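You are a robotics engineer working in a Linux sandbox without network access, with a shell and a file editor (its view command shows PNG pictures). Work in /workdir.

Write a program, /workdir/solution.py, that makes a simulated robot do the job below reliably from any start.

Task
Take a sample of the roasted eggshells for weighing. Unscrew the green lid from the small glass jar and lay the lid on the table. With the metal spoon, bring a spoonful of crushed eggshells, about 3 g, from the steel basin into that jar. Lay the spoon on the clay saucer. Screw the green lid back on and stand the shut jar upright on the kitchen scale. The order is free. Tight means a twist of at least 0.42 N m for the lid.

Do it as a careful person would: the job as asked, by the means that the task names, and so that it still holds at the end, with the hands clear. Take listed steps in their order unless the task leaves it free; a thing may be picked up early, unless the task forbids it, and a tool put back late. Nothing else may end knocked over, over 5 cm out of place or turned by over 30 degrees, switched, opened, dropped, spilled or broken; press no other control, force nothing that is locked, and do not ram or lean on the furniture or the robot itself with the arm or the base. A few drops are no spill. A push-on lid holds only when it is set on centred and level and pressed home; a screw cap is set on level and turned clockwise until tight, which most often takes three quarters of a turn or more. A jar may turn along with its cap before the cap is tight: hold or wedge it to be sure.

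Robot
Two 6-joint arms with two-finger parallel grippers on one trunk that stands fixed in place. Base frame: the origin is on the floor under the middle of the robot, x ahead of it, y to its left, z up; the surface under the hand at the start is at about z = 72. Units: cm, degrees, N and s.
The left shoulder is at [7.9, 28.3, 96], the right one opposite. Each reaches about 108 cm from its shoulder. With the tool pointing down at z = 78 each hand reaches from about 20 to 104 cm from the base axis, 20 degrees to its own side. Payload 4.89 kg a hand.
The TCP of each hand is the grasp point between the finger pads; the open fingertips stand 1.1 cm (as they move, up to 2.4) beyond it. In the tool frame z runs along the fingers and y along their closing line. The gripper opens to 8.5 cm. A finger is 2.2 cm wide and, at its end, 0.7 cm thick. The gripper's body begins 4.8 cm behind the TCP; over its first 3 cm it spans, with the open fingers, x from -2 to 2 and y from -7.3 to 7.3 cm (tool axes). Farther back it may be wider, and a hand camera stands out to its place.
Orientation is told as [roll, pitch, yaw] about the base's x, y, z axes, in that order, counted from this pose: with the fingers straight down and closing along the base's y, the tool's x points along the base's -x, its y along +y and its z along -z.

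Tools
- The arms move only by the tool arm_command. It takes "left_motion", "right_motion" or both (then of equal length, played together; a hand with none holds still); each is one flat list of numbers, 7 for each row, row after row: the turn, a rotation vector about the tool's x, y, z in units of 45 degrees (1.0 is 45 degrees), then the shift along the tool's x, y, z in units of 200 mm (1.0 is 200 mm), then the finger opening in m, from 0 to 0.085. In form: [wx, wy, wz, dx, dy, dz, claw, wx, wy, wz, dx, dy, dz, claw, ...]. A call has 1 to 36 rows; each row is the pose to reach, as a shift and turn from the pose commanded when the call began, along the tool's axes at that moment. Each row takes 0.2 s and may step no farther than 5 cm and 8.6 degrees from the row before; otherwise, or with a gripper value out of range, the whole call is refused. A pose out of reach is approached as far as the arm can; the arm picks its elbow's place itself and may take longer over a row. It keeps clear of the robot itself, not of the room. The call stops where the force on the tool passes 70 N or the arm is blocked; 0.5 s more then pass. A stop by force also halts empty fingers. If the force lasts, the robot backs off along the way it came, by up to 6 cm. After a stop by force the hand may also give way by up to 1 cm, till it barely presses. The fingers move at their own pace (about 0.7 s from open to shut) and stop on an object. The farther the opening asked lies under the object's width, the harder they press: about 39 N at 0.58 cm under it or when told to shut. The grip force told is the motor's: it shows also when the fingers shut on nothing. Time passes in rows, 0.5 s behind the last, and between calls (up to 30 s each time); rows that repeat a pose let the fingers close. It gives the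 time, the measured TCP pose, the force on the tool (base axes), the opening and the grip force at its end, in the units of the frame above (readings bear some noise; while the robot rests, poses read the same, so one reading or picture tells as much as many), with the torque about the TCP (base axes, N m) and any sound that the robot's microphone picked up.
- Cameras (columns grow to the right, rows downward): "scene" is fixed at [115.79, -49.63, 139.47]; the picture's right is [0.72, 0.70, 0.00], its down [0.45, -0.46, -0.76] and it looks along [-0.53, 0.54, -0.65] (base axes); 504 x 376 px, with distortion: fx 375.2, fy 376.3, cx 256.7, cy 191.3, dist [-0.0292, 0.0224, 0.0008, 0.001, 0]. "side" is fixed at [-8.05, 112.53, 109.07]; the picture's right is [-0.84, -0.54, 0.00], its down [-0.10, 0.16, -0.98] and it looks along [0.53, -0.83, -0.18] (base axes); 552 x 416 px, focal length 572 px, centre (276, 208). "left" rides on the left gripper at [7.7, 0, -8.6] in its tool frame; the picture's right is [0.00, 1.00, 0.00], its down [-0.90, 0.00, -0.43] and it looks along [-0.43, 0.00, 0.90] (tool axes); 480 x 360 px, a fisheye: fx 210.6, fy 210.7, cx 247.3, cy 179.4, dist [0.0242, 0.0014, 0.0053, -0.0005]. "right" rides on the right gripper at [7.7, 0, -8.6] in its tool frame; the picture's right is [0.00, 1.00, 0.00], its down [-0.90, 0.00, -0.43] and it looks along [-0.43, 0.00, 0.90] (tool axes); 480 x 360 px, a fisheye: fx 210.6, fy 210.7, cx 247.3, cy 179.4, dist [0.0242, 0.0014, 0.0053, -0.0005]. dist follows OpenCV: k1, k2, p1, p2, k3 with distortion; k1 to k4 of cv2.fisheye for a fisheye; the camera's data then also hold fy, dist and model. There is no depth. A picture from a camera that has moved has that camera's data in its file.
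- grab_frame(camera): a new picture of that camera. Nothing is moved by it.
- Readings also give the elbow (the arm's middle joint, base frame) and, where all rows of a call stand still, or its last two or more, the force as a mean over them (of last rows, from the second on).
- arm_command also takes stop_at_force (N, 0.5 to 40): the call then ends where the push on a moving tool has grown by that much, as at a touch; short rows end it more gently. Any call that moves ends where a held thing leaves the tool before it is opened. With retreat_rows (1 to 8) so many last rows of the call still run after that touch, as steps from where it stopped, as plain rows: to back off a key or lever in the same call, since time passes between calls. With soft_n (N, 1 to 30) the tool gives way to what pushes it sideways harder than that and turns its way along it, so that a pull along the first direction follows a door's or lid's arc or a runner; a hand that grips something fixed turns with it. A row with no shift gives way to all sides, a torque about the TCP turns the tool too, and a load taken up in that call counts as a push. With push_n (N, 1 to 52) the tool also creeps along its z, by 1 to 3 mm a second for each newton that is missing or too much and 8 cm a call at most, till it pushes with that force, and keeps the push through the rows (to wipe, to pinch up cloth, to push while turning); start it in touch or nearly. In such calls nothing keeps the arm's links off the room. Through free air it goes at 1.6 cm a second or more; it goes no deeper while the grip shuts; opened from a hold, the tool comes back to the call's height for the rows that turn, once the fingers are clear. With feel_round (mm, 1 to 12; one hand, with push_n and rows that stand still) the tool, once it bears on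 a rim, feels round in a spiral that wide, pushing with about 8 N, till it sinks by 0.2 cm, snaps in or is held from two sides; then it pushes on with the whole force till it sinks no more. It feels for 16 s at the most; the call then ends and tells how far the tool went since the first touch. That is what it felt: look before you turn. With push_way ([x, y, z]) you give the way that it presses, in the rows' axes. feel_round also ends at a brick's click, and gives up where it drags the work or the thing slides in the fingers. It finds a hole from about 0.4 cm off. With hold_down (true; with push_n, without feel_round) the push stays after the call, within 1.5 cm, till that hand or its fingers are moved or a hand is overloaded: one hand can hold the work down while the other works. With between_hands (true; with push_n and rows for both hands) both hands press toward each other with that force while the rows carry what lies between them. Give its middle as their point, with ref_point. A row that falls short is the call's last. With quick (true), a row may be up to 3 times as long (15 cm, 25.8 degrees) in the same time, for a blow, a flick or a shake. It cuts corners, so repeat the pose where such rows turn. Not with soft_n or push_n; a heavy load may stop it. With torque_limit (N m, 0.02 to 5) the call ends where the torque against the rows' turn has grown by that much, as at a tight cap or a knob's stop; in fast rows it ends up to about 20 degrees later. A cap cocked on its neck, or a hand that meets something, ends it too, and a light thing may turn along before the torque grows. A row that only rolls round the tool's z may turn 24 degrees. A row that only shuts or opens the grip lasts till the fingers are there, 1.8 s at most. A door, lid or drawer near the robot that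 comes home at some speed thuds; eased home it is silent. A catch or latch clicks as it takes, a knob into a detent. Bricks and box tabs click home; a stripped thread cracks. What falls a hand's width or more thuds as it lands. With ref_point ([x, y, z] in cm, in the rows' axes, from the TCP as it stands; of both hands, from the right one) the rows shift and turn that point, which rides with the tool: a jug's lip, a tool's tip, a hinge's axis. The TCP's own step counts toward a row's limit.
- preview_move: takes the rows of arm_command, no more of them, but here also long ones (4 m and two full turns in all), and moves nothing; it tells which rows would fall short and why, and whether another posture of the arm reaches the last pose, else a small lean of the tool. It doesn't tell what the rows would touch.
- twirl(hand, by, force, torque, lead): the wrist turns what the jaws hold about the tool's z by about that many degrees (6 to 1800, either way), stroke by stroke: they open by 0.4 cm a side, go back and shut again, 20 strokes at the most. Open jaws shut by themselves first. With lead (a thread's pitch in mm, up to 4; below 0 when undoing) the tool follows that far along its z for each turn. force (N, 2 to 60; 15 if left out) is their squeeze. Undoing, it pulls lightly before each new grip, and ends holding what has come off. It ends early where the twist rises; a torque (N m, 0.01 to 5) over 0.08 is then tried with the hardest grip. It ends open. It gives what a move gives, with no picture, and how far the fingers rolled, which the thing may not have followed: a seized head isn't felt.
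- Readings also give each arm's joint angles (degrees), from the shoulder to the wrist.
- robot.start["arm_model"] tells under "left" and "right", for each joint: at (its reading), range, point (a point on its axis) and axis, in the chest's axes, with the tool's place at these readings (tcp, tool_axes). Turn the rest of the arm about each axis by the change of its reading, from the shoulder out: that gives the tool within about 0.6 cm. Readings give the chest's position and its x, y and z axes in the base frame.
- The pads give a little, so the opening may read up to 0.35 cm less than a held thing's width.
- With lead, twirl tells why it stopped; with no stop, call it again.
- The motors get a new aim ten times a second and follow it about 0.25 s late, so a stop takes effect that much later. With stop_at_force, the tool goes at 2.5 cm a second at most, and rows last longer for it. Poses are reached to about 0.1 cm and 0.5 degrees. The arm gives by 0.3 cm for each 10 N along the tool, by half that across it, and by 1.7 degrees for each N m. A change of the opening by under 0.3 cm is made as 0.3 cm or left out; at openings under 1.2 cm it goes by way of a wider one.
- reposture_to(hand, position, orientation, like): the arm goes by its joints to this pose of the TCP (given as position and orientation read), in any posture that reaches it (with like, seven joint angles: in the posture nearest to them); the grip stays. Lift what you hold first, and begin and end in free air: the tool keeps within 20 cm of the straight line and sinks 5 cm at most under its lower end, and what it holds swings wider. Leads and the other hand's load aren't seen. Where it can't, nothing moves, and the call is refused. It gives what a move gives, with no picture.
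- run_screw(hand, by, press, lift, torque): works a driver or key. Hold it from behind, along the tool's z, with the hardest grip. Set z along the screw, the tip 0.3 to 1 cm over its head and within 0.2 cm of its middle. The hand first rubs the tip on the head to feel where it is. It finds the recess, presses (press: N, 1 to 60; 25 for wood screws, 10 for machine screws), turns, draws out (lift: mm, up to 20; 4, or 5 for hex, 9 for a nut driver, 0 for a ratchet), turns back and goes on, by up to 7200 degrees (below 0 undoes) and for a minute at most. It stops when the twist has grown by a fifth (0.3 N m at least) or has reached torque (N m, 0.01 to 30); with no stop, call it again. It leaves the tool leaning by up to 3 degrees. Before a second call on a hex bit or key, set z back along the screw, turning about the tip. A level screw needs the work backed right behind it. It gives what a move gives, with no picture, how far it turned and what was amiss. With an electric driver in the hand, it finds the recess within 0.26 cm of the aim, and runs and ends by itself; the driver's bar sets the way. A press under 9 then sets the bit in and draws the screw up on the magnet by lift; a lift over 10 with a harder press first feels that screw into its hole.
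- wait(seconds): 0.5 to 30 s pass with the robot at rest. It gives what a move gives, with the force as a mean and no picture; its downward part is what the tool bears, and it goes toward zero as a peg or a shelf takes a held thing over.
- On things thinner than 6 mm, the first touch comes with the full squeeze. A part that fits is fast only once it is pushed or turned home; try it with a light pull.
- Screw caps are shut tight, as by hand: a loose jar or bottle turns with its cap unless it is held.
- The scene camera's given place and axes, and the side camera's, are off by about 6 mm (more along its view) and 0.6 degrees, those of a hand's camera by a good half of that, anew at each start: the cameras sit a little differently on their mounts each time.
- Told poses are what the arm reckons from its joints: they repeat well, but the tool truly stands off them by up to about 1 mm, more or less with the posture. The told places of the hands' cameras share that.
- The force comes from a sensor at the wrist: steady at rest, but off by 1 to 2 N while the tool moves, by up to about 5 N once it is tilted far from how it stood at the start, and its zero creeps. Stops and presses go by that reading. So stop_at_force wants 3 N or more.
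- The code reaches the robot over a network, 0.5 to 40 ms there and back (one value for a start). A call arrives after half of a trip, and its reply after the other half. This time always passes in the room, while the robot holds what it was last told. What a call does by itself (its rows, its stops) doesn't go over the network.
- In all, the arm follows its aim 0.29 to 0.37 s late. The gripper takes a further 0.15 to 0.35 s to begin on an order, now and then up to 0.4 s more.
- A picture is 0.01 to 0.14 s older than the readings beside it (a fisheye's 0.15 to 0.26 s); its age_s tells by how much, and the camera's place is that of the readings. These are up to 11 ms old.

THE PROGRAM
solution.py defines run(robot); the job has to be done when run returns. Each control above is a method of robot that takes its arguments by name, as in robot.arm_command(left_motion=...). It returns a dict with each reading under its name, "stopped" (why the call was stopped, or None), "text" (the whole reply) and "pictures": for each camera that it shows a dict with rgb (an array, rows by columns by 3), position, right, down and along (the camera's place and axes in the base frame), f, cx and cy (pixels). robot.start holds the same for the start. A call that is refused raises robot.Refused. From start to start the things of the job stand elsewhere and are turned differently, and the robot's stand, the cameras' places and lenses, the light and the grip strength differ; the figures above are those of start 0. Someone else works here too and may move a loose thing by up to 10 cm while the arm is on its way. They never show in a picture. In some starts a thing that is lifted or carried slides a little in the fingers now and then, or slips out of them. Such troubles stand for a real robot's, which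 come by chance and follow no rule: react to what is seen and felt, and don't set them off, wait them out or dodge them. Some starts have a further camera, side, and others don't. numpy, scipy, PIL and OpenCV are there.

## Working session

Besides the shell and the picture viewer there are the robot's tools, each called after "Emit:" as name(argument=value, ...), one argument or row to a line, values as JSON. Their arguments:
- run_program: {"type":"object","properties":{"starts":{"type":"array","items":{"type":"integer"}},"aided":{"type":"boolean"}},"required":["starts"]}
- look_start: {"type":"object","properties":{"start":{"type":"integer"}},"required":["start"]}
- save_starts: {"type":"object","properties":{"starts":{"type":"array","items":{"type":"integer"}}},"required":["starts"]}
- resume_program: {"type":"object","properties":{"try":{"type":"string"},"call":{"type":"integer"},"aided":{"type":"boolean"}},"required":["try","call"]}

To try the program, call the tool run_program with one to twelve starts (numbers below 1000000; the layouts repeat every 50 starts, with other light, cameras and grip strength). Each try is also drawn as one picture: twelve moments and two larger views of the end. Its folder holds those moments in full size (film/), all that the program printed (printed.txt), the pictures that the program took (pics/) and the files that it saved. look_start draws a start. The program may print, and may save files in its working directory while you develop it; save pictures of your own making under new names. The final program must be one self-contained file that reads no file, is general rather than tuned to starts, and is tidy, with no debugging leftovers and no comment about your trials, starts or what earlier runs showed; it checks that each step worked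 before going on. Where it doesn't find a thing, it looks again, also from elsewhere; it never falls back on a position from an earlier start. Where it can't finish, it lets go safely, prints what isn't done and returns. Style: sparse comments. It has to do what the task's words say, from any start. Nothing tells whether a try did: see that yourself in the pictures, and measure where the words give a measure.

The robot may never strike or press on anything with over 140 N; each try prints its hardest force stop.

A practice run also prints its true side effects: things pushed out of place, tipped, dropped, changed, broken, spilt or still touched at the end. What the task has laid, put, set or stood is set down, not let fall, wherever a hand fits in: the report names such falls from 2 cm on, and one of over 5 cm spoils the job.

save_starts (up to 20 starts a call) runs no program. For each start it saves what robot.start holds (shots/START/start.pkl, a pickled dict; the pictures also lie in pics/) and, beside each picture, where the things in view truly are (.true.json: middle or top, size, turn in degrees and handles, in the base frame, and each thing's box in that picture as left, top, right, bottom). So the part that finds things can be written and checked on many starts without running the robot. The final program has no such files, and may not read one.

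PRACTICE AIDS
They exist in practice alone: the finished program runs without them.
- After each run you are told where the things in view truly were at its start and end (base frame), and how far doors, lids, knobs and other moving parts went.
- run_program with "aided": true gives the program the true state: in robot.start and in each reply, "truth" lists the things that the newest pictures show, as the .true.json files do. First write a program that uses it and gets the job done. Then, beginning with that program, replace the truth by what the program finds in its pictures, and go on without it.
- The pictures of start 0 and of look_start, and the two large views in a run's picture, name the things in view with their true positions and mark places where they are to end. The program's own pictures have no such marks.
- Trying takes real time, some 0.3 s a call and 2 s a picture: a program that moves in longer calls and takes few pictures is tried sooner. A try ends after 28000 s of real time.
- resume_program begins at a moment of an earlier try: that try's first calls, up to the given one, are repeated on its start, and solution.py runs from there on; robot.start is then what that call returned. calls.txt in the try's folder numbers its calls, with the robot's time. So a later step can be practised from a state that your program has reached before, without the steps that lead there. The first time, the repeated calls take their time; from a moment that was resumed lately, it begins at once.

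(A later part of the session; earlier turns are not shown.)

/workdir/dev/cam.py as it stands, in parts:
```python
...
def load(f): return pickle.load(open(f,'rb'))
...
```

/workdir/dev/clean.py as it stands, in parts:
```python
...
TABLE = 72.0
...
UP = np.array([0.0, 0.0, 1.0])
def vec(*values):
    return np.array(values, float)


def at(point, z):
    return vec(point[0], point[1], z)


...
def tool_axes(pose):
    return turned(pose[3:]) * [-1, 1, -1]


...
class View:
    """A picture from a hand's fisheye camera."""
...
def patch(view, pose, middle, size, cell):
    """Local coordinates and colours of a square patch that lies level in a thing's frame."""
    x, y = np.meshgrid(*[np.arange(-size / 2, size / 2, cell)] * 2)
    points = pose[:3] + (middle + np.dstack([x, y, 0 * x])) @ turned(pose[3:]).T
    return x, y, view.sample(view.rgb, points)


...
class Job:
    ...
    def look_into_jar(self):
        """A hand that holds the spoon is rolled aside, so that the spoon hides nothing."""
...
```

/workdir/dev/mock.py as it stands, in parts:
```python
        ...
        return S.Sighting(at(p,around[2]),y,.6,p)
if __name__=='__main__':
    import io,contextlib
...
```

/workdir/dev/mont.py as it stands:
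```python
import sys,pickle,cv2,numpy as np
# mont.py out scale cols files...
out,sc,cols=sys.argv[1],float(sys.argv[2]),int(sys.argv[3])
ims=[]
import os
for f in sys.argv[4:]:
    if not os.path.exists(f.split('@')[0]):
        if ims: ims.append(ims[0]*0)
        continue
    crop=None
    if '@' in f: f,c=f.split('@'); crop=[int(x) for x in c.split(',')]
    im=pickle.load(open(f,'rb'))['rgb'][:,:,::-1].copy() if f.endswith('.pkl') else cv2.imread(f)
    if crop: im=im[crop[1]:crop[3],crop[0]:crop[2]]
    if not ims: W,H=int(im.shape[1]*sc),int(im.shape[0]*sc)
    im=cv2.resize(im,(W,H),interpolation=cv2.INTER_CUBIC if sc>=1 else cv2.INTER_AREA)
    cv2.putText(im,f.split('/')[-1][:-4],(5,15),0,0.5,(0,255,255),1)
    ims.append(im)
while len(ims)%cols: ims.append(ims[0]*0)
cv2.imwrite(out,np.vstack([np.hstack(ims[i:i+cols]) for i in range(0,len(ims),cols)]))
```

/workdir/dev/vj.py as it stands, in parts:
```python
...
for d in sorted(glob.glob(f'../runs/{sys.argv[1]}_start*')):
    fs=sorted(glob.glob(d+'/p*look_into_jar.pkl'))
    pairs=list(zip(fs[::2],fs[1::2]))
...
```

```bash
cd /workdir/dev; R=../runs/015_start8; ls $R | tr '\n' ' '; python mont.py m.png 1.0 3 $R/p153_take_spoon.pkl $R/p174_take_spoon.pkl $R/p178_take_spoon.pkl $R/p195_take_spoon.pkl $R/p199_search.pkl $R/p203_search.pkl; grep -h 'FIND spoon' ../runs/015_start{17,20,28,25,34}/log.txt | cut -c1-150
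```

```text
calls.txt film film.png log.txt p004_search.pkl p008_search.pkl p013_search.pkl p017_search.pkl p021_search.pkl p024_hover_over_lid.pkl p027_calibrate.pkl p030_calibrate.pkl p033_calibrate.pkl p036_hover_over_lid.pkl p040_take_spoon.pkl p044_take_spoon.pkl p062_hover_over_lid.pkl p066_hover_over_lid.pkl p075_hover_over_lid.pkl p080_steady_jar.pkl p083_steady_jar.pkl p090_steady_jar.pkl p093_hover_over_lid.pkl p137_hover_over_lid.pkl p141_take_spoon.pkl p145_search.pkl p149_take_spoon.pkl p153_take_spoon.pkl p170_take_spoon.pkl p174_take_spoon.pkl p178_take_spoon.pkl p195_take_spoon.pkl p199_search.pkl p203_search.pkl p207_search.pkl p211_search.pkl p215_search.pkl p219_search.pkl p223_search.pkl pics printed.txt solution.py     FIND spoon [45.5  36.52 72.  ] yaw 148.5 score 0.49 z 72.00 TRUE [45.67 36.55 72.9 ] yaw 149.0 tilt 0 ERR [-0.17 -0.04]
    FIND spoon [45.44 36.65 72.  ] yaw 148.3 score 0.29 z 72.00 TRUE [45.67 36.55 72.9 ] yaw 149.0 tilt 0 ERR [-0.23  0.1 ]
    FIND spoon [45.54 36.58 72.  ] yaw 148.4 score 0.49 z 72.00 TRUE [45.67 36.55 72.9 ] yaw 149.0 tilt 0 ERR [-0.14  0.02]
    FIND spoon [42.49 40.43 72.  ] yaw 310.4 score 0.26 z 72.00 TRUE [46.75 36.21 72.9 ] yaw 133.0 tilt 0 ERR [-4.25  4.23]
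    FIND spoon [46.76 36.35 72.  ] yaw 131.8 score 0.28 z 72.00 TRUE [46.75 36.21 72.9 ] yaw 133.0 tilt 0 ERR [0.02 0.14]
    FIND spoon [46.5  36.26 72.  ] yaw 131.7 score 0.40 z 72.00 TRUE [46.75 36.21 72.9 ] yaw 133.0 tilt 0 ERR [-0.24  0.05]
    FIND spoon [46.63 36.26 72.  ] yaw 132.6 score 0.57 z 72.00 TRUE [46.75 36.21 72.9 ] yaw 133.0 tilt 0 ERR [-0.12  0.06]
    FIND spoon [49.8  42.84 72.  ] yaw 57.9 score 0.43 z 72.00 TRUE [49.72 42.71 72.9 ] yaw 56.0 tilt 14 ERR [0.08 0.13]
    FIND spoon [49.86 42.94 72.  ] yaw 57.7 score 0.38 z 72.00 TRUE [49.72 42.71 72.9 ] yaw 56.0 tilt 14 ERR [0.14 0.23]
    FIND spoon [49.9  42.88 72.  ] yaw 57.1 score 0.48 z 72.00 TRUE [49.72 42.71 72.9 ] yaw 56.0 tilt 14 ERR [0.18 0.16]
    FIND spoon [50.23 43.57 72.  ] yaw 74.3 score 0.50 z 72.00 TRUE [50.22 43.1  72.9 ] yaw 75.0 tilt 2 ERR [0.01 0.47]
    FIND spoon [50.18 43.38 72.  ] yaw 74.7 score 0.53 z 72.00 TRUE [50.22 43.1  72.9 ] yaw 75.0 tilt 2 ERR [-0.04  0.28]
    FIND spoon [ 37.12 -37.08  73.7 ] yaw 324.1 score 0.43 z 73.70 TRUE [ 37.94 -37.58  74.6 ] yaw -35.0 tilt 8 ERR [-0.83  0.5 ]
    FIND spoon None TRUE [48.38 60.53 72.9 ] yaw -78.0 tilt 0
    FIND spoon None TRUE [48.38 60.53 72.9 ] yaw -78.0 tilt 0
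    FIND spoon [48.4  60.62 72.  ] yaw 283.6 score 0.42 z 72.00 TRUE [48.38 60.53 72.9 ] yaw -78.0 tilt 0 ERR [0.03 0.09]
    FIND spoon [48.48 60.69 72.  ] yaw 282.5 score 0.28 z 72.00 TRUE [48.38 60.53 72.9 ] yaw -78.0 tilt 0 ERR [0.1  0.15]
    FIND spoon [48.48 60.93 72.  ] yaw 282.2 score 0.48 z 72.00 TRUE [48.38 60.53 72.9 ] yaw -78.0 tilt 0 ERR [0.1 0.4]
    FIND spoon [53.04 54.44 72.  ] yaw 222.4 score 0.33 z 72.00 TRUE [52.69 54.15 72.9 ] yaw -137.0 tilt 0 ERR [0.34 0.29]
    FIND spoon [53.04 54.32 72.  ] yaw 222.6 score 0.32 z 72.00 TRUE [52.69 54.15 72.9 ] yaw -137.0 tilt 0 ERR [0.34 0.17]
    FIND spoon [52.94 54.1  72.  ] yaw 222.6 score 0.49 z 72.00 TRUE [52.69 54.15 72.9 ] yaw -137.0 tilt 0 ERR [ 0.25 -0.04]
    FIND spoon [53.58 54.39 72.  ] yaw 222.2 score 0.32 z 72.00 TRUE [53.09 54.35 72.9 ] yaw -137.0 tilt 4 ERR [0.49 0.05]
    FIND spoon [53.38 54.23 72.  ] yaw 222.4 score 0.51 z 72.00 TRUE [53.09 54.35 72.9 ] yaw -137.0 tilt 4 ERR [ 0.28 -0.12]
    FIND spoon [55.64 43.09 72.  ] yaw 74.5 score 0.52 z 72.00 TRUE [55.62 42.9  72.9 ] yaw 75.0 tilt 0 ERR [0.02 0.19]
    FIND spoon [55.63 43.12 72.  ] yaw 74.5 score 0.57 z 72.00 TRUE [55.62 42.9  72.9 ] yaw 75.0 tilt 0 ERR [0.01 0.21]
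    FIND spoon [ 36.32 -18.19  73.7 ] yaw 348.6 score 0.34 z 73.70 TRUE [ 36.59 -18.27  74.6 ] yaw -14.0 tilt 9 ERR [-0.27  0.09]
    FIND spoon [47.29 33.15 72.  ] yaw 269.4 score 0.31 z 72.00 TRUE [47.7 33.4 72.9] yaw -92.0 tilt 0 ERR [-0.42 -0.25]
    FIND spoon [47.06 33.32 72.  ] yaw 268.5 score 0.31 z 72.00 TRUE [47.7 33.4 72.9] yaw -92.0 tilt 0 ERR [-0.64 -0.08]
    FIND spoon [47.3  33.02 72.  ] yaw 269.5 score 0.47 z 72.00 TRUE [47.7 33.4 72.9] yaw -92.0 tilt 0 ERR [-0.4  -0.38]
    FIND spoon [47.89 32.97 72.  ] yaw 269.2 score 0.31 z 72.00 TRUE [47.7 33.4 72.9] yaw -92.0 tilt 0 ERR [ 0.19 -0.43]
    FIND spoon [47.82 32.85 72.  ] yaw 268.7 score 0.39 z 72.00 TRUE [47.7 33.4 72.9] yaw -92.0 tilt 0 ERR [ 0.11 -0.55]
    FIND spoon [44.99 37.61 72.  ] yaw 73.5 score 0.54 z 72.00 TRUE [44.67 37.42 72.9 ] yaw 74.0 tilt 0 ERR [0.32 0.2 ]
    FIND spoon [45.02 37.66 72.  ] yaw 74.1 score 0.55 z 72.00 TRUE [44.67 37.42 72.9 ] yaw 74.0 tilt 0 ERR [0.35 0.24]
    FIND spoon [44.95 36.26 72.  ] yaw 72.3 score 0.50 z 72.00 TRUE [44.62 35.93 72.9 ] yaw 73.0 tilt 4 ERR [0.33 0.33]
    FIND spoon [44.9  36.03 72.  ] yaw 72.8 score 0.57 z 72.00 TRUE [44.62 35.93 72.9 ] yaw 73.0 tilt 4 ERR [0.28 0.1 ]
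    FIND spoon [45.09 37.93 72.  ] yaw 75.9 score 0.53 z 72.00 TRUE [44.82 37.8  72.9 ] yaw 75.0 tilt 4 ERR [0.27 0.13]
    FIND spoon [45.23 38.04 72.  ] yaw 75.5 score 0.52 z 72.00 TRUE [44.82 37.8  72.9 ] yaw 75.0 tilt 4 ERR [0.4  0.24]
    FIND spoon [ 38.57 -31.92  73.7 ] yaw 343.4 score 0.43 z 73.70 TRUE [ 38.53 -32.02  74.6 ] yaw -17.0 tilt 9 ERR [0.04 0.11]
    FIND spoon [39.64 38.51 72.  ] yaw 215.2 score 0.44 z 72.00 TRUE [39.96 38.95 72.9 ] yaw -142.0 tilt 0 ERR [-0.32 -0.43]
    FIND spoon [40.15 38.79 72.  ] yaw 216.6 score 0.25 z 72.00 TRUE [39.96 38.95 72.9 ] yaw -142.0 tilt 0 ERR [ 0.18 -0.16]
    FIND spoon [40.05 38.71 72.  ] yaw 216.5 score 0.43 z 72.00 TRUE [39.96 38.95 72.9 ] yaw -142.0 tilt 0 ERR [ 0.09 -0.23]
    FIND spoon [49.47 42.3  72.  ] yaw 74.2 score 0.53 z 72.00 TRUE [49.32 42.1  72.9 ] yaw 75.0 tilt 0 ERR [0.15 0.2 ]
    FIND spoon [49.5  42.09 72.  ] yaw 74.7 score 0.56 z 72.00 TRUE [49.32 42.1  72.9 ] yaw 75.0 tilt 0 ERR [ 0.18 -0.01]
    FIND spoon [49.67 42.76 72.  ] yaw 74.4 score 0.55 z 72.00 TRUE [49.52 42.5  72.9 ] yaw 75.0 tilt 0 ERR [0.15 0.26]
    FIND spoon [49.68 42.65 72.  ] yaw 74.6 score 0.55 z 72.00 TRUE [49.52 42.5  72.9 ] yaw 75.0 tilt 0 ERR [0.15 0.15]
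    FIND spoon [50.03 -6.84 73.7 ] yaw 2.4 score 0.43 z 73.70 TRUE [50.1  -6.75 74.6 ] yaw 1.0 tilt 9 ERR [-0.07 -0.08]
    FIND spoon [28.37 29.82 72.  ] yaw 279.6 score 0.47 z 72.00 TRUE [28.18 29.45 72.9 ] yaw -80.0 tilt 0 ERR [0.19 0.36]
    FIND spoon [39.29 22.83 72.  ] yaw 245.6 score 0.36 z 72.00 TRUE [39.22 22.84 72.9 ] yaw -114.0 tilt 0 ERR [ 0.07 -0.01]
    FIND spoon [39.23 22.43 72.  ] yaw 245.6 score 0.36 z 72.00 TRUE [39.22 22.84 72.9 ] yaw -114.0 tilt 0 ERR [ 0.01 -0.41]
    FIND spoon [39.32 22.58 72.  ] yaw 245.4 score 0.49 z 72.00 TRUE [39.22 22.84 72.9 ] yaw -114.0 tilt 0 ERR [ 0.1  -0.26]
    FIND spoon [45.76 43.24 72.  ] yaw 73.1 score 0.50 z 72.00 TRUE [45.57 42.92 72.9 ] yaw 74.0 tilt 4 ERR [0.18 0.33]
    FIND spoon [45.78 43.17 72.  ] yaw 74.0 score 0.54 z 72.00 TRUE [45.57 42.92 72.9 ] yaw 74.0 tilt 4 ERR [0.2  0.26]
    FIND spoon [45.87 43.29 72.  ] yaw 74.3 score 0.47 z 72.00 TRUE [45.72 43.   72.9 ] yaw 75.0 tilt 4 ERR [0.15 0.29]
    FIND spoon [45.87 43.28 72.  ] yaw 74.8 score 0.50 z 72.00 TRUE [45.72 43.   72.9 ] yaw 75.0 tilt 4 ERR [0.15 0.28]
    FIND spoon [ 27.7  -20.46  73.7 ] yaw 339.9 score 0.41 z 73.70 TRUE [ 27.7  -20.52  74.6 ] yaw -21.0 tilt 9 ERR [-0.    0.07]
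```

View /workdir/dev/m.png

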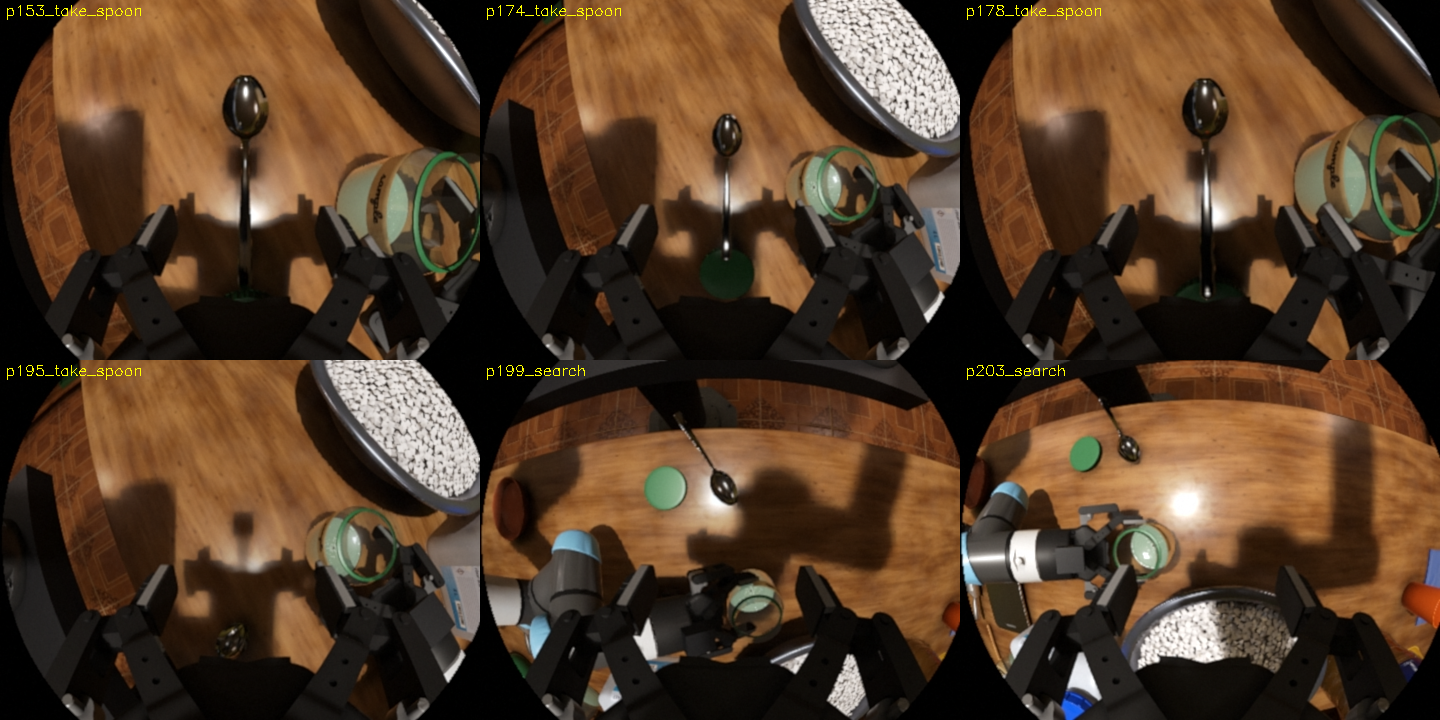

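```bash
cd /workdir/dev; ./lg 015_start9 205 275 | cut -c1-200; for r in ../runs/015_*; do echo "$(basename $r): $(./lg $(basename $r) | grep -E '^[0-9]+ set_lid_on' | tail -4 | awk '{printf "%s z%s %s F%s | ", $1,$8,$11,$15}')"; done
```

```text
206 yield_to_neck t 271.9 l [62.45 12.35 83.79] [-0.1 -0.1 -44.8] F [-0.1 0.4 -0.6] Tz 0.0 w 8.53 0.1
207 hover_over_lid t 275.3 l [46.29 7.6 78.13] [-0.2 0.1 16.4] F [-0.5 -0.4 -0.6] Tz 0.0 w 8.53 0.1
 FIND lid [46.33 7.68 73.5 ] yaw 0.0 score 0.60 z 73.47 TRUE [46.5 7.8 72.7] yaw 145.0 tilt 0 ERR [-0.17 -0.12]
210 set_lid_on t 278.4 l [46.41 7.62 76.46] [-0.1 0.1 61.5] F [-1.0 0.0 -0.3] Tz -0.01 w 8.53 0.1
211 set_lid_on t 280.1 l [46.37 7.65 73.79] [-0.1 0.1 61.3] F [-0.4 0.3 -0.4] Tz 0.01 w 8.53 0.1
212 set_lid_on t 282.1 l [46.37 7.66 73.81] [-0.1 0.1 61.3] F [-0.4 0.6 -0.4] Tz 0.01 w 7.11 35.4
213 set_lid_on t 283.6 l [46.37 7.66 73.81] [-0.1 0.1 61.3] F [-0.2 0.8 -0.5] Tz 0.01 w 8.47 0.1
214 set_lid_on t 285.5 l [46.38 7.65 73.82] [-0.2 0.1 -28.4] F [-0.3 0.0 -0.3] Tz 0.0 w 8.53 0.1
215 set_lid_on t 287.3 l [46.39 7.64 73.83] [-0.1 -0.1 -28.5] F [-0.2 -0.2 2.1] Tz 0.01 w 7.11 35.0
216 set_lid_on t 290.3 l [62.54 12.39 85.16] [0.1 0.2 -44.9] F [-0.7 -0.5 0.1] Tz 0.01 w 7.07 32.7
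218 set_lid_on t 295.4 l [62.49 12.39 83.61] [0.1 0.2 -44.9] F [-1.2 0.0 -0.7] Tz 0.02 w 7.07 32.6 !! [TOUCH]
219 set_lid_on t 299.1 l [62.52 12.37 83.48] [-0.1 0.2 -134.7] F [-3.0 0.2 7.0] Tz 0.07 w 7.07 33.0
220 lift_lid t 300.3 l [62.49 12.4 83.5] [0.0 0.0 -134.9] F [-2.2 0.2 -2.8] Tz 0.05 w 7.07 32.4
222 lift_lid t 302.1 l [62.5 12.36 83.48] [-0.1 -0.1 -135.0] F [-3.5 -0.8 4.7] Tz 0.06 w 7.07 32.5
223 shut_jar t 304.2 l [62.5 12.38 83.49] [0.0 -0.1 -135.0] F [0.2 0.1 -0.6] Tz 0.0 w 8.53 0.0
224 screw_tight t 306.0 l [62.53 12.34 83.27] [0.0 -0.1 -45.0] F [-0.4 -0.5 -0.7] Tz 0.0 w 8.53 0.0
225 grip_top t 306.8 l [62.4 12.31 83.14] [0.0 -0.1 -45.2] F [0.4 0.0 0.1] Tz 0.01 w 8.53 0.1
227 grip_top t 309.9 l [62.42 12.35 83.23] [0.2 -0.1 -45.2] F [1.5 2.2 0.0] Tz 0.01 w 7.17 34.3
228 screw_tight t 314.1 l [62.44 12.38 83.11] [0.0 -0.1 -135.3] F [0.2 1.3 -0.5] Tz 0.07 w 7.17 34.3
229 screw_tight t 315.3 l [62.37 12.35 83.12] [0.1 -0.1 -135.3] F [-0.3 0.0 -0.4] Tz 0.0 w 8.53 0.0
230 screw_tight t 317.1 l [62.36 12.36 83.11] [-0.1 0.1 -44.7] F [-0.4 -0.1 -0.8] Tz 0.0 w 8.53 0.1
231 grip_top t 317.9 l [62.36 12.35 83.42] [-0.1 0.1 -44.9] F [-0.2 -0.2 -0.4] Tz -0.01 w 8.53 0.2
233 grip_top t 320.9 l [62.41 12.39 83.51] [0.2 0.1 -44.8] F [0.7 2.8 2.2] Tz 0.0 w 7.07 35.5
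234 screw_tight t 324.7 l [62.44 12.37 83.4] [-0.1 0.2 -118.7] F [-0.6 1.4 0.6] Tz -0.47 w 7.07 34.4 !! [TORQUE]
235 screw_tight t 325.5 l [62.47 12.35 83.4] [-0.1 0.2 -120.0] F [-0.4 -1.0 -0.9] Tz 0.22 w 7.07 34.4
236 screw_tight t 326.3 l [62.5 12.35 83.39] [-0.1 0.2 -122.7] F [0.4 -0.3 -0.8] Tz 0.53 w 7.07 34.7
237 screw_tight t 327.1 l [62.52 12.35 83.38] [-0.1 0.2 -125.3] F [-0.4 -0.9 -0.6] Tz 0.61 w 7.07 34.1
238 screw_tight t 328.0 l [62.48 12.38 83.39] [0.1 0.2 -128.4] F [1.4 -1.7 -0.4] Tz 0.69 w 7.07 34.6
239 screw_tight t 328.8 l [62.53 12.36 83.38] [0.0 0.2 -131.1] F [0.3 -0.7 -0.6] Tz 0.77 w 7.07 34.4
240 screw_tight t 329.6 l [62.53 12.36 83.38] [-0.1 0.2 -130.7] F [-0.2 -0.2 -0.8] Tz 0.53 w 7.07 34.5
241 screw_tight t 330.8 l [62.5 12.37 83.38] [-0.1 0.2 -131.7] F [0.4 0.1 -0.8] Tz 0.0 w 8.53 0.0
242 shut_jar t 331.8 l [62.32 12.36 87.62] [0.0 0.2 -131.7] F [-0.8 0.1 -1.0] Tz -0.03 w 8.53 0.0
 FIND lid [62.35 12.3 83.1 ] yaw 0.0 score 0.49 z 83.05 TRUE [62.5 12.3 82.4] yaw -131.0 tilt 0 ERR [-0.15 -0. ]
245 weigh_jar t 335.5 l [54.01 39.97 97.93] [0.0 -0.3 -90.0] F [-0.1 -0.4 -0.7] Tz -0.01 w 8.53 0.1
246 let_go_of_jar t 336.8 r [62.4 10.78 77.17] [1.0 -59.7 88.6] F [-0.9 -3.1 0.6] Tz -0.06 w 8.53 0.0
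247 let_go_of_jar t 338.6 r [62.44 7.35 77.21] [0.0 -59.6 89.0] F [-1.2 -2.7 0.4] Tz -0.09 w 8.53 0.1
248 let_go_of_jar t 339.6 r [62.41 7.29 81.97] [-0.2 -59.7 88.9] F [-0.9 -3.1 0.6] Tz -0.06 w 8.53 0.0
249 let_go_of_jar t 341.0 r [62.38 -0.72 93.98] [-0.2 -59.7 88.8] F [-0.8 -3.3 0.7] Tz -0.05 w 8.53 0.1
250 hover_over_lid t 345.0 r [62.37 12.4 87.59] [-0.1 0.0 0.0] F [-0.9 0.5 0.2] Tz 0.03 w 8.53 0.1
 FIND lid [62.66 12.6 83.1 ] yaw 0.0 score 0.53 z 83.23 TRUE [62.5 12.3 82.4] yaw -131.0 tilt 0 ERR [0.16 0.3 ]
253 calibrate t 347.5 r [62.38 12.39 87.6] [0.0 0.0 45.2] F [-0.3 0.0 0.6] Tz 0.01 w 8.53 0.0
 FIND lid [62.61 12.66 83.1 ] yaw 0.0 score 0.56 z 83.31 TRUE [62.5 12.3 82.4] yaw -131.0 tilt 0 ERR [0.11 0.36]
256 calibrate t 350.8 r [62.39 12.4 87.62] [0.2 0.0 -45.1] F [-0.5 -0.4 0.4] Tz 0.01 w 8.53 0.1
 FIND lid [62.64 12.4 83.1 ] yaw 0.0 score 0.55 z 83.14 TRUE [62.5 12.3 82.4] yaw -131.0 tilt 0 ERR [0.14 0.1 ]
259 calibrate t 353.3 r [62.37 12.41 87.6] [0.0 -0.1 0.2] F [0.0 0.3 0.1] Tz 0.02 w 8.53 0.1
 FIND lid [62.67 12.6 83.1 ] yaw 0.0 score 0.54 z 83.24 TRUE [62.5 12.3 82.4] yaw -131.0 tilt 0 ERR [0.17 0.3 ]
262 hover_over_lid t 355.2 r [62.64 12.67 87.62] [0.0 0.0 0.0] F [-1.1 -0.1 -0.2] Tz 0.01 w 8.53 0.1
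 FIND lid [62.51 12.5 83.1 ] yaw 0.0 score 0.55 z 83.12 TRUE [62.5 12.3 82.4] yaw -131.0 tilt 0 ERR [0.01 0.2 ]
265 carry_jar t 357.1 r [62.47 12.59 86.11] [0.0 -0.1 0.0] F [-0.6 0.3 0.0] Tz 0.01 w 8.53 0.0
266 carry_jar t 358.9 r [62.47 12.55 83.24] [0.0 0.0 0.0] F [-1.0 0.2 0.4] Tz 0.02 w 8.53 0.0
267 carry_jar t 360.9 r [62.47 12.53 83.29] [0.0 -0.1 0.0] F [-0.8 0.3 0.5] Tz 0.02 w 7.04 34.9
268 carry_jar t 368.1 r [78.28 -31.42 86.12] [-0.1 -0.1 0.0] F [-0.5 0.2 -2.2] Tz 0.03 w 7.04 34.4
269 carry_jar t 369.9 r [78.3 -31.45 85.06] [-0.1 -0.1 0.0] F [-0.8 0.5 -1.2] Tz 0.03 w 7.04 34.6 !! [TOUCH]
270 carry_jar t 371.3 r [78.3 -31.45 85.07] [-0.1 -0.1 0.0] F [-0.8 0.5 0.5] Tz 0.03 w 8.53 0.2
271 hover_over_lid t 372.4 r [78.26 -31.43 89.43] [-0.1 -0.1 0.0] F [-0.5 0.2 -0.3] Tz -0.01 w 8.53 0.0
 FIND lid [ 78.18 -31.31 84.9 ] yaw 0.0 score 0.51 z 85.19 TRUE [ 78.3 -31.4 84.2] yaw -131.0 tilt 0 ERR [-0.12 0.09]
274 right_hand_aside t 377.3 r [48.02 -68.01 101.95] [0.0 -0.1 0.0] F [-0.1 0.1 -0.1] Tz 0.02 w 8.53 0.0
015_start12: 201 z73.85] -30.9] F0.3] | 202 z85.21] -45.0] F-0.1] | 204 z83.78] -45.0] F0.3] | 205 z83.7] -134.6] F5.2] | 
015_start14: 194 z73.74] -89.2] F0.6] | 195 z84.91] -45.4] F0.2] | 197 z83.69] -45.5] F1.8] | 198 z83.6] -135.1] F5.4] | 
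015_start17: 268 z73.83] -29.9] F-0.1] | 269 z85.18] -44.9] F-0.4] | 271 z83.12] -44.9] F8.7] | 272 z83.03] -134.7] F7.7] | 
015_start18: 279 z76.51] 81.2] F1.4] | 280 z75.45] 81.1] F0.0] | 299 z76.48] 81.3] F0.5] | 300 z73.85] 81.1] F0.3] | 
015_start20: 226 z73.82] -29.3] F0.3] | 227 z85.16] -45.1] F0.5] | 229 z83.75] -45.1] F0.4] | 230 z83.64] -134.8] F6.5] | 
015_start25: 310 z73.82] -28.5] F0.0] | 311 z85.15] -45.0] F0.1] | 313 z83.77] -44.9] F0.6] | 314 z83.66] -134.7] F6.0] | 
015_start28: 230 z73.81] -28.7] F1.4] | 231 z85.12] -45.0] F0.7] | 233 z83.75] -45.0] F2.5] | 234 z83.63] -134.6] F5.9] | 
015_start3: 178 z73.9] -29.6] F0.4] | 179 z85.29] -45.3] F0.3] | 181 z83.86] -45.3] F0.2] | 182 z83.73] -134.8] F4.5] | 
015_start34: 256 z73.81] -28.8] F-0.5] | 257 z85.2] -45.0] F-0.3] | 259 z83.76] -45.0] F-0.1] | 260 z83.67] -134.6] F4.1] | 
015_start5: 237 z73.81] -28.4] F0.1] | 238 z85.1] -44.8] F0.6] | 240 z83.76] -44.8] F0.1] | 241 z83.65] -134.7] F6.9] | 
015_start8: 
015_start9: 215 z73.83] -28.5] F2.1] | 216 z85.16] -44.9] F0.1] | 218 z83.61] -44.9] F-0.7] | 219 z83.48] -134.7] F7.0] | 
```

```bash
cd /workdir/dev; for r in 25 28; do ./lg 015_start$r 0 110 | grep -E 'FIND' | cut -c1-120 | awk '{print $2,$(NF-8),$(NF-7),$(NF-6),$(NF-9),$(NF-10)}' | uniq | tr '\n' ';'; echo; done; ./lg 015_start25 196 232 | cut -c1-220
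```

```text
kitchen 71.5 -26.5 72.9] [ TRUE;plant 73.4] yaw -160.0 -6.4 [56.2;steel 30. 77.3] yaw [80. TRUE;spoon 72.9 ] yaw 38.95 [39.96;lid -4.8 82.4] yaw [37. TRUE;lid 82.4] yaw 137.0 -4.8 [37.;lid -4.8 82.4] yaw [37. TRUE;lid 82.4] yaw 137.0 -4.8 [37.;lid 24.3 82.4] yaw [55.1 TRUE;lid 82.4] yaw 137.0 24.3 [55.1;lid yaw 137.0 tilt 82.4] 24.4;lid 72.7] yaw -164.0 19.9 [39.3;
kitchen 66.5 -26.5 72.9] [ TRUE;plant 44.2 -33.9 73.4] [ TRUE;steel 30. 77.3] yaw [75. TRUE;spoon 33.4 72.9] yaw [47.7 TRUE;lid 4. 82.4] yaw [42.5 TRUE;spoon 72.9] yaw -92.0 33.4 [47.7;lid yaw -78.0 tilt 82.4] 4.;lid 16.9 82.4] yaw [53. TRUE;lid 82.4] yaw -78.0 16.9 [53.;lid 16.9 82.4] yaw [53. TRUE;lid yaw -79.0 tilt 82.4] 17.;lid 82.4] yaw -79.0 17. [53.2;
196 sweep t 282.9 l [63.34 22.3 89.75] [-0.6 67.8 -150.7] F [-3.1 2.3 -1.2] Tz -0.37 w 0.76 31.2
197 sweep t 283.9 l [62.88 22.01 92.31] [0.2 54.6 -149.9] F [-1.6 1.8 -1.3] Tz -0.22 w 0.76 31.3
 FLAKES spoon 1.68 skim 1.59 scoop 6
200 sweep t 292.8 l [55.65 24.74 91.5] [-0.1 -42.9 -150.0] F [0.2 -0.7 -0.9] Tz -0.1 w 0.76 31.0
201 sweep t 294.0 l [56.63 25.26 91.31] [0.3 -49.4 -150.3] F [-0.1 -1.6 -0.4] Tz -0.18 w 0.76 30.8
202 sweep t 297.2 l [48.44 20.56 94.41] [-0.1 22.5 -149.9] F [-1.2 1.4 -0.8] Tz -0.07 w 0.76 31.0
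203 look_into_jar t 298.9 l [53.96 18.58 89.63] [21.1 25.2 -150.0] F [-2.4 1.2 -0.8] Tz -0.01 w 0.76 31.3
206 look_into_jar t 301.1 l [52.77 20.6 89.59] [21.0 25.2 -150.1] F [-1.8 0.5 -0.9] Tz 0.02 w 0.76 31.4
 FLAKES jar 6.0
209 fill_jar t 304.2 l [62.9 21.97 94.78] [-0.1 42.8 -150.0] F [-2.1 0.6 -1.1] Tz -0.1 w 0.76 31.2
210 sweep t 305.2 l [62.88 21.98 92.29] [-0.1 54.7 -150.2] F [-1.8 1.4 -2.0] Tz -0.2 w 0.76 31.4
 HELD [ 62.28 21.38 89.56 30.05 -10.46 0. ] change [-0.44 -0.27 -0.01 0.15 1.62 0. ] score 0.39 mid [64.69 22.78 90.99] ([64.5 23.0 90.2] 30.0 15)
213 sweep t 308.6 l [64.33 20.79 93.38] [0.1 9.1 -149.8] F [-1.0 0.5 -0.6] Tz -0.02 w 0.76 30.4
214 sweep t 313.2 l [63.71 22.52 89.92] [0.0 69.2 -149.9] F [-2.6 1.8 -1.7] Tz -0.31 w 0.76 30.6
215 sweep t 314.2 l [63.21 22.27 92.39] [0.4 56.5 -149.4] F [-1.9 1.5 -2.0] Tz -0.21 w 0.76 30.4
 FLAKES spoon 0.00 skim 1.63 scoop 7
218 sweep t 316.1 l [63.25 22.24 92.4] [0.4 56.6 -149.4] F [-2.3 1.3 -1.9] Tz -0.2 w 0.76 30.9
 HELD [ 62.62 21.65 89.58 30.07 -12.46 0. ] change [-0.08 -0.02 -0. -0.53 -0.2 0. ] score 0.41 mid [64.99 23.02 91.1 ] ([65.0 23.3 90.3] 30.0 16)
221 sweep t 319.4 l [63.81 26.12 93.54] [0.0 9.1 -150.0] F [-0.9 0.1 -0.8] Tz -0.01 w 0.76 31.2
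222 sweep t 324.3 l [63.85 22.51 89.91] [-0.1 69.2 -149.9] F [-2.7 2.2 -1.8] Tz -0.36 w 0.76 30.6
223 sweep t 325.3 l [63.33 22.25 92.37] [0.4 56.1 -149.5] F [-2.3 1.2 -1.6] Tz -0.19 w 0.72 30.3
 FLAKES spoon 3.07 skim 1.73 scoop 8
226 sweep t 328.2 l [60.73 20.93 92.79] [0.1 19.0 -149.9] F [-0.8 0.5 -0.8] Tz -0.03 w 0.72 31.5
227 sweep t 332.2 l [65.19 23.36 100.06] [-0.2 14.2 -150.1] F [-1.8 0.3 -0.5] Tz -0.04 w 0.72 30.8
228 sweep t 334.2 l [63.33 22.3 92.39] [-0.1 56.0 -150.1] F [-2.3 1.4 -1.1] Tz -0.22 w 0.72 30.9
 HELD [62.74 21.64 89.53 30.18 -7.55 0. ] change [ 0.09 -0.05 0.01 0.28 4.41 0. ] score 0.33 mid [65.2 23.08 90.82] ([64.8 23.1 90.0] 30.0 13)
Trying to spoon the sample into the jar: the spoon has turned in the fingers.
232 lay_spoon t 339.8 l [49.79 43.61 76.66] [-0.3 48.6 -105.1] F [-0.2 0.6 -1.3] Tz 0.0 w 0.72 30.0
```

```bash
cd /workdir/dev; for r in 25 34 5; do echo == $r; ./lg 015_start$r | grep -E 'HELD|FLAKES' | sed -E 's/HELD \[[^]]*\] //; s/mid.*\(//' | cut -c1-110; done; ./lg 015_start25 125 165 | grep -v -E 'HELD|FLAKES' | cut -c1-130;  ./lg 015_start17 264 280 | cut -c1-150
```

```text
== 25
 change [ 0.15 -0.19 -0. -0.15 0.83 0. ] score 0.46 [65.0 23.0 90.9] 30.0 11)
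 FLAKES spoon 4.77 skim 1.10 scoop 1
 FLAKES jar 4.0
 change [-0.64 -0.31 -0.01 -0.32 2.11 0. ] score 0.46 [64.4 22.9 90.6] 30.0 10)
 FLAKES spoon 1.35 skim 1.22 scoop 2
 change [-0.38 -0.24 -0. 0.03 4.37 0. ] score 0.46 [64.7 23.1 90.4] 30.0 8)
 FLAKES spoon 5.65 skim 1.34 scoop 3
 change [-0.2 -0.12 -0.01 0.03 2.53 0. ] score 0.43 [64.9 23.2 90.4] 30.0 10)
 FLAKES spoon 0.00 skim 1.31 scoop 4
 change [ 0.1 0.12 -0.01 -0.32 0.75 0. ] score 0.43 [65.0 23.3 90.5] 30.0 13)
 FLAKES spoon 1.28 skim 1.47 scoop 5
 FLAKES jar 6.0
 change [-0.25 -0.17 -0.01 0.26 2.13 0. ] score 0.41 [64.7 23.0 90.3] 30.0 13)
 FLAKES spoon 1.68 skim 1.59 scoop 6
 FLAKES jar 6.0
 change [-0.44 -0.27 -0.01 0.15 1.62 0. ] score 0.39 [64.5 23.0 90.2] 30.0 15)
 FLAKES spoon 0.00 skim 1.63 scoop 7
 change [-0.08 -0.02 -0. -0.53 -0.2 0. ] score 0.41 [65.0 23.3 90.3] 30.0 16)
 FLAKES spoon 3.07 skim 1.73 scoop 8
 change [ 0.09 -0.05 0.01 0.28 4.41 0. ] score 0.33 [64.8 23.1 90.0] 30.0 13)
 FLAKES jar 6.0
 change [ 0.12 -0.18 0.01 -0.11 -2.57 0. ] score 0.40 [65.1 23.1 91.0] 30.0 12)
 FLAKES spoon 2.26 skim 1.72 scoop 9
 FLAKES jar 10.0
== 34
 change [-0.18 0.1 -0. -1.45 -3.05 0. ] score 0.48 [60.7 28.7 91.0] 30.0 12)
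 FLAKES spoon 9.14 skim 1.10 scoop 1
 change [-0.14 -0.15 -0. -1.43 3.96 0. ] score 0.50 [60.8 28.6 90.6] 30.0 7)
 FLAKES spoon 3.94 skim 1.07 scoop 2
 FLAKES jar 6.0
 change [ 0.15 0.12 0.01 -1.36 0.91 0. ] score 0.43 [60.9 28.6 90.7] 30.0 10)
 FLAKES spoon 3.57 skim 1.22 scoop 3
 change [ 0.05 -0.03 -0. -1.59 0.69 0. ] score 0.46 [60.8 28.6 90.7] 30.0 11)
 FLAKES spoon 4.64 skim 1.20 scoop 4
 change [-0.56 -0.32 -0.01 -1.29 5.2 0. ] score 0.46 [60.4 28.4 90.3] 30.0 7)
 FLAKES spoon 1.54 skim 1.14 scoop 5
 FLAKES jar 7.0
== 5
 change [ 0.02 0.05 -0. -0.28 -0.94 0. ] score 0.48 [70.1 24.0 91.2] 30.0 12)
 FLAKES spoon 5.29 skim 1.10 scoop 1
 FLAKES jar 6.0
 change [ 0.14 0.09 0.01 -0.05 0.67 0. ] score 0.47 [70.2 24.0 91.1] 30.0 11)
 FLAKES spoon 0.00 skim 1.20 scoop 2
 change [ 0.18 0.1 -0.02 -0.03 0.73 0. ] score 0.44 [70.0 23.9 91.1] 30.0 12)
 FLAKES spoon 1.61 skim 1.30 scoop 3
 FLAKES jar 8.0
125 take_spoon t 158.8 l [40.04 38.71 74.74] [0.1 30.1 36.8] F [-0.4 -0.2 0.8] Tz -0.03 w 0.96 30.8
126 take_spoon t 160.0 l [39.98 38.65 78.73] [0.1 30.0 36.8] F [0.5 -0.4 -0.6] Tz -0.07 w 0.96 31.1
127 fill_jar t 166.7 l [62.27 21.41 94.87] [0.2 29.9 -150.0] F [-1.8 1.1 -0.3] Tz -0.11 w 0.92 30.9
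128 sweep t 167.7 l [62.23 21.36 92.22] [0.1 42.1 -149.6] F [-1.1 1.5 -1.1] Tz -0.16 w 0.92 30.3
131 sweep t 171.0 l [63.43 20.32 94.36] [0.1 -4.3 -149.9] F [-0.2 0.8 -0.7] Tz 0.0 w 0.92 31.1
132 sweep t 175.6 l [62.52 21.83 89.42] [-0.4 55.6 -150.3] F [-2.3 1.7 -1.1] Tz -0.27 w 0.92 30.7
133 sweep t 176.6 l [62.02 21.59 92.19] [0.0 43.0 -149.9] F [-1.4 2.1 -2.1] Tz -0.19 w 0.92 31.6
136 sweep t 185.5 l [55.64 24.77 92.46] [-0.1 -55.0 -149.9] F [0.4 -1.0 -0.7] Tz -0.13 w 0.88 30.4
137 sweep t 186.7 l [56.72 25.39 92.29] [0.3 -61.0 -150.2] F [0.5 -0.1 -0.1] Tz -0.08 w 0.88 31.0
138 sweep t 189.9 l [47.7 20.16 94.78] [0.0 10.7 -150.0] F [-0.8 0.8 -0.5] Tz -0.02 w 0.88 30.9
139 look_into_jar t 191.8 l [53.96 18.55 89.62] [21.1 24.8 -150.0] F [-2.8 1.2 1.3] Tz -0.02 w 0.88 30.8
142 look_into_jar t 194.1 l [52.74 20.64 89.55] [21.0 24.8 -150.0] F [-1.9 0.5 -1.0] Tz 0.02 w 0.88 30.8
145 fill_jar t 196.9 l [62.02 21.56 94.86] [0.0 30.9 -150.0] F [-1.3 1.2 -1.0] Tz -0.11 w 0.88 31.0
146 sweep t 198.0 l [62.06 21.54 92.2] [0.3 42.7 -149.9] F [-2.0 1.4 -0.6] Tz -0.2 w 0.88 30.8
149 sweep t 201.3 l [63.15 25.8 94.12] [0.2 -2.1 -150.1] F [-1.0 0.4 -1.0] Tz 0.0 w 0.88 30.7
150 sweep t 205.9 l [63.08 22.08 89.52] [-0.1 57.9 -150.0] F [-1.3 1.3 -1.5] Tz -0.17 w 0.84 30.6
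151 sweep t 207.0 l [62.63 21.82 92.18] [-0.1 45.0 -150.0] F [-1.1 1.2 -1.6] Tz -0.13 w 0.84 31.2
154 sweep t 209.8 l [60.0 20.63 93.17] [0.0 7.8 -149.8] F [-0.9 0.3 -1.0] Tz -0.01 w 0.84 30.7
155 sweep t 213.9 l [64.61 22.98 100.55] [0.2 3.0 -150.0] F [-0.2 0.2 -0.1] Tz -0.02 w 0.84 30.5
156 sweep t 215.7 l [62.59 21.81 92.28] [0.2 44.7 -150.0] F [-1.3 1.2 -0.8] Tz -0.13 w 0.84 30.8
159 sweep t 219.1 l [67.09 17.75 93.9] [0.2 2.3 -149.9] F [-0.8 0.3 -1.0] Tz -0.04 w 0.84 31.1
160 sweep t 223.9 l [63.24 22.3 89.66] [-0.4 62.3 -150.5] F [-2.0 1.2 -2.2] Tz -0.2 w 0.84 30.7
161 sweep t 224.9 l [62.74 21.97 92.19] [-0.1 49.3 -150.2] F [-1.4 1.8 -1.8] Tz -0.2 w 0.84 31.2
164 sweep t 227.8 l [60.18 20.69 93.08] [-0.1 12.2 -150.0] F [-1.1 0.8 -0.9] Tz -0.03 w 0.84 30.9
165 sweep t 231.8 l [64.72 23.1 100.4] [0.1 7.2 -149.9] F [-0.7 0.7 -1.1] Tz -0.02 w 0.84 30.7
264 set_lid_on t 351.9 l [42.4 18.16 73.82] [0.0 0.0 60.3] F [-0.2 1.2 0.0] Tz 0.01 w 8.47 0.1
265 set_lid_on t 354.0 l [42.4 18.16 73.82] [0.0 0.0 60.3] F [-0.2 1.0 0.1] Tz 0.0 w 7.15 35.8
266 set_lid_on t 355.2 l [42.4 18.16 73.82] [0.0 0.0 60.3] F [-0.4 1.0 -0.3] Tz 0.01 w 8.53 0.0
267 set_lid_on t 357.1 l [42.4 18.15 73.82] [-0.1 -0.1 -29.9] F [-1.0 1.2 -0.3] Tz 0.0 w 8.53 0.1
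268 set_lid_on t 359.2 l [42.41 18.14 73.83] [-0.1 -0.1 -29.9] F [-0.8 1.2 -0.1] Tz 0.01 w 7.0 35.7
269 set_lid_on t 362.4 l [58.54 22.58 85.18] [0.0 -0.3 -44.9] F [-0.2 0.7 -0.4] Tz 0.0 w 7.0 34.1
271 set_lid_on t 368.8 l [58.57 22.6 83.12] [0.2 -0.3 -44.9] F [-2.5 3.6 8.7] Tz 0.07 w 7.0 34.1 !! [TOUCH]
272 set_lid_on t 372.4 l [58.59 22.63 83.03] [0.1 -0.1 -134.7] F [-1.9 1.0 7.7] Tz 0.08 w 7.0 35.0
273 lift_lid t 373.7 l [58.56 22.64 83.05] [0.0 -0.1 -134.7] F [-0.7 0.4 -2.3] Tz 0.07 w 7.0 33.8
275 lift_lid t 375.6 l [58.58 22.64 83.03] [0.1 -0.1 -134.8] F [-1.5 0.9 6.0] Tz 0.07 w 7.0 35.2
276 shut_jar t 377.3 l [58.57 22.64 83.03] [0.0 -0.1 -134.8] F [-0.1 0.4 -0.2] Tz 0.0 w 8.47 0.1
277 screw_tight t 379.1 l [58.56 22.64 82.75] [0.0 0.2 -45.0] F [-0.7 0.8 -0.1] Tz 0.0 w 8.47 0.0
278 grip_top t 380.0 l [58.44 22.57 83.16] [0.0 0.1 -45.1] F [-0.7 0.5 -0.6] Tz -0.02 w 8.47 0.1
280 grip_top t 383.1 l [58.49 22.61 83.23] [0.2 0.2 -45.1] F [-0.4 1.3 -0.3] Tz -0.01 w 7.15 35.4
```

```bash
cd /workdir/dev; cat > vj2.py <<'EOF'
import sys,pickle,glob; sys.path.insert(0,'/workdir/dev')
from clean import *
def pairs(run):
    for d in sorted(glob.glob(f'../runs/{run}_start*')):
        fs=sorted(glob.glob(d+'/p*look_into_jar.pkl'))
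        for pair in zip(fs[::2],fs[1::2]):
            ps=[pickle.load(open(f,'rb')) for f in pair]
            yield d[17:]+'_'+pair[0].split('/')[-1][1:4],[View(p,0 if p['shift'] is None else tool_axes(p['pose']['left'])@p['shift']) for p in ps],ps[0]['jar']
if __name__=='__main__':
    ims=[]
    for name,vs,jar in pairs('015'):
        row=[];L=[]
        for v in vs:
            x,y,c=patch(v,vec(*at(jar,TABLE),0,0,0),1.0*UP,8.5,0.05)
            im=np.uint8(np.moveaxis(c,0,-1))[:,:,::-1].copy(); row.append(im)
            c=ndimage.gaussian_filter(c,(0,1.5,1.5))
            green,light=(l/np.percentile(l[np.hypot(x,y)<3],65) for l in (c[1]-c[0],c[1]))
            L.append(1-green)
        row.append(np.uint8(np.clip(np.dstack([L[1],np.minimum(*L),L[0]])*170,0,255)))
        cv2.putText(row[0],name,(5,15),0,0.5,(0,255,255),1)
        ims.append(np.hstack(row))
    while len(ims)%3: ims.append(ims[0]*0)
    cv2.imwrite('m.png',np.vstack([np.hstack(ims[i:i+3]) for i in range(0,len(ims),3)]))
EOF
python vj2.py
```

```text
(no output)
```

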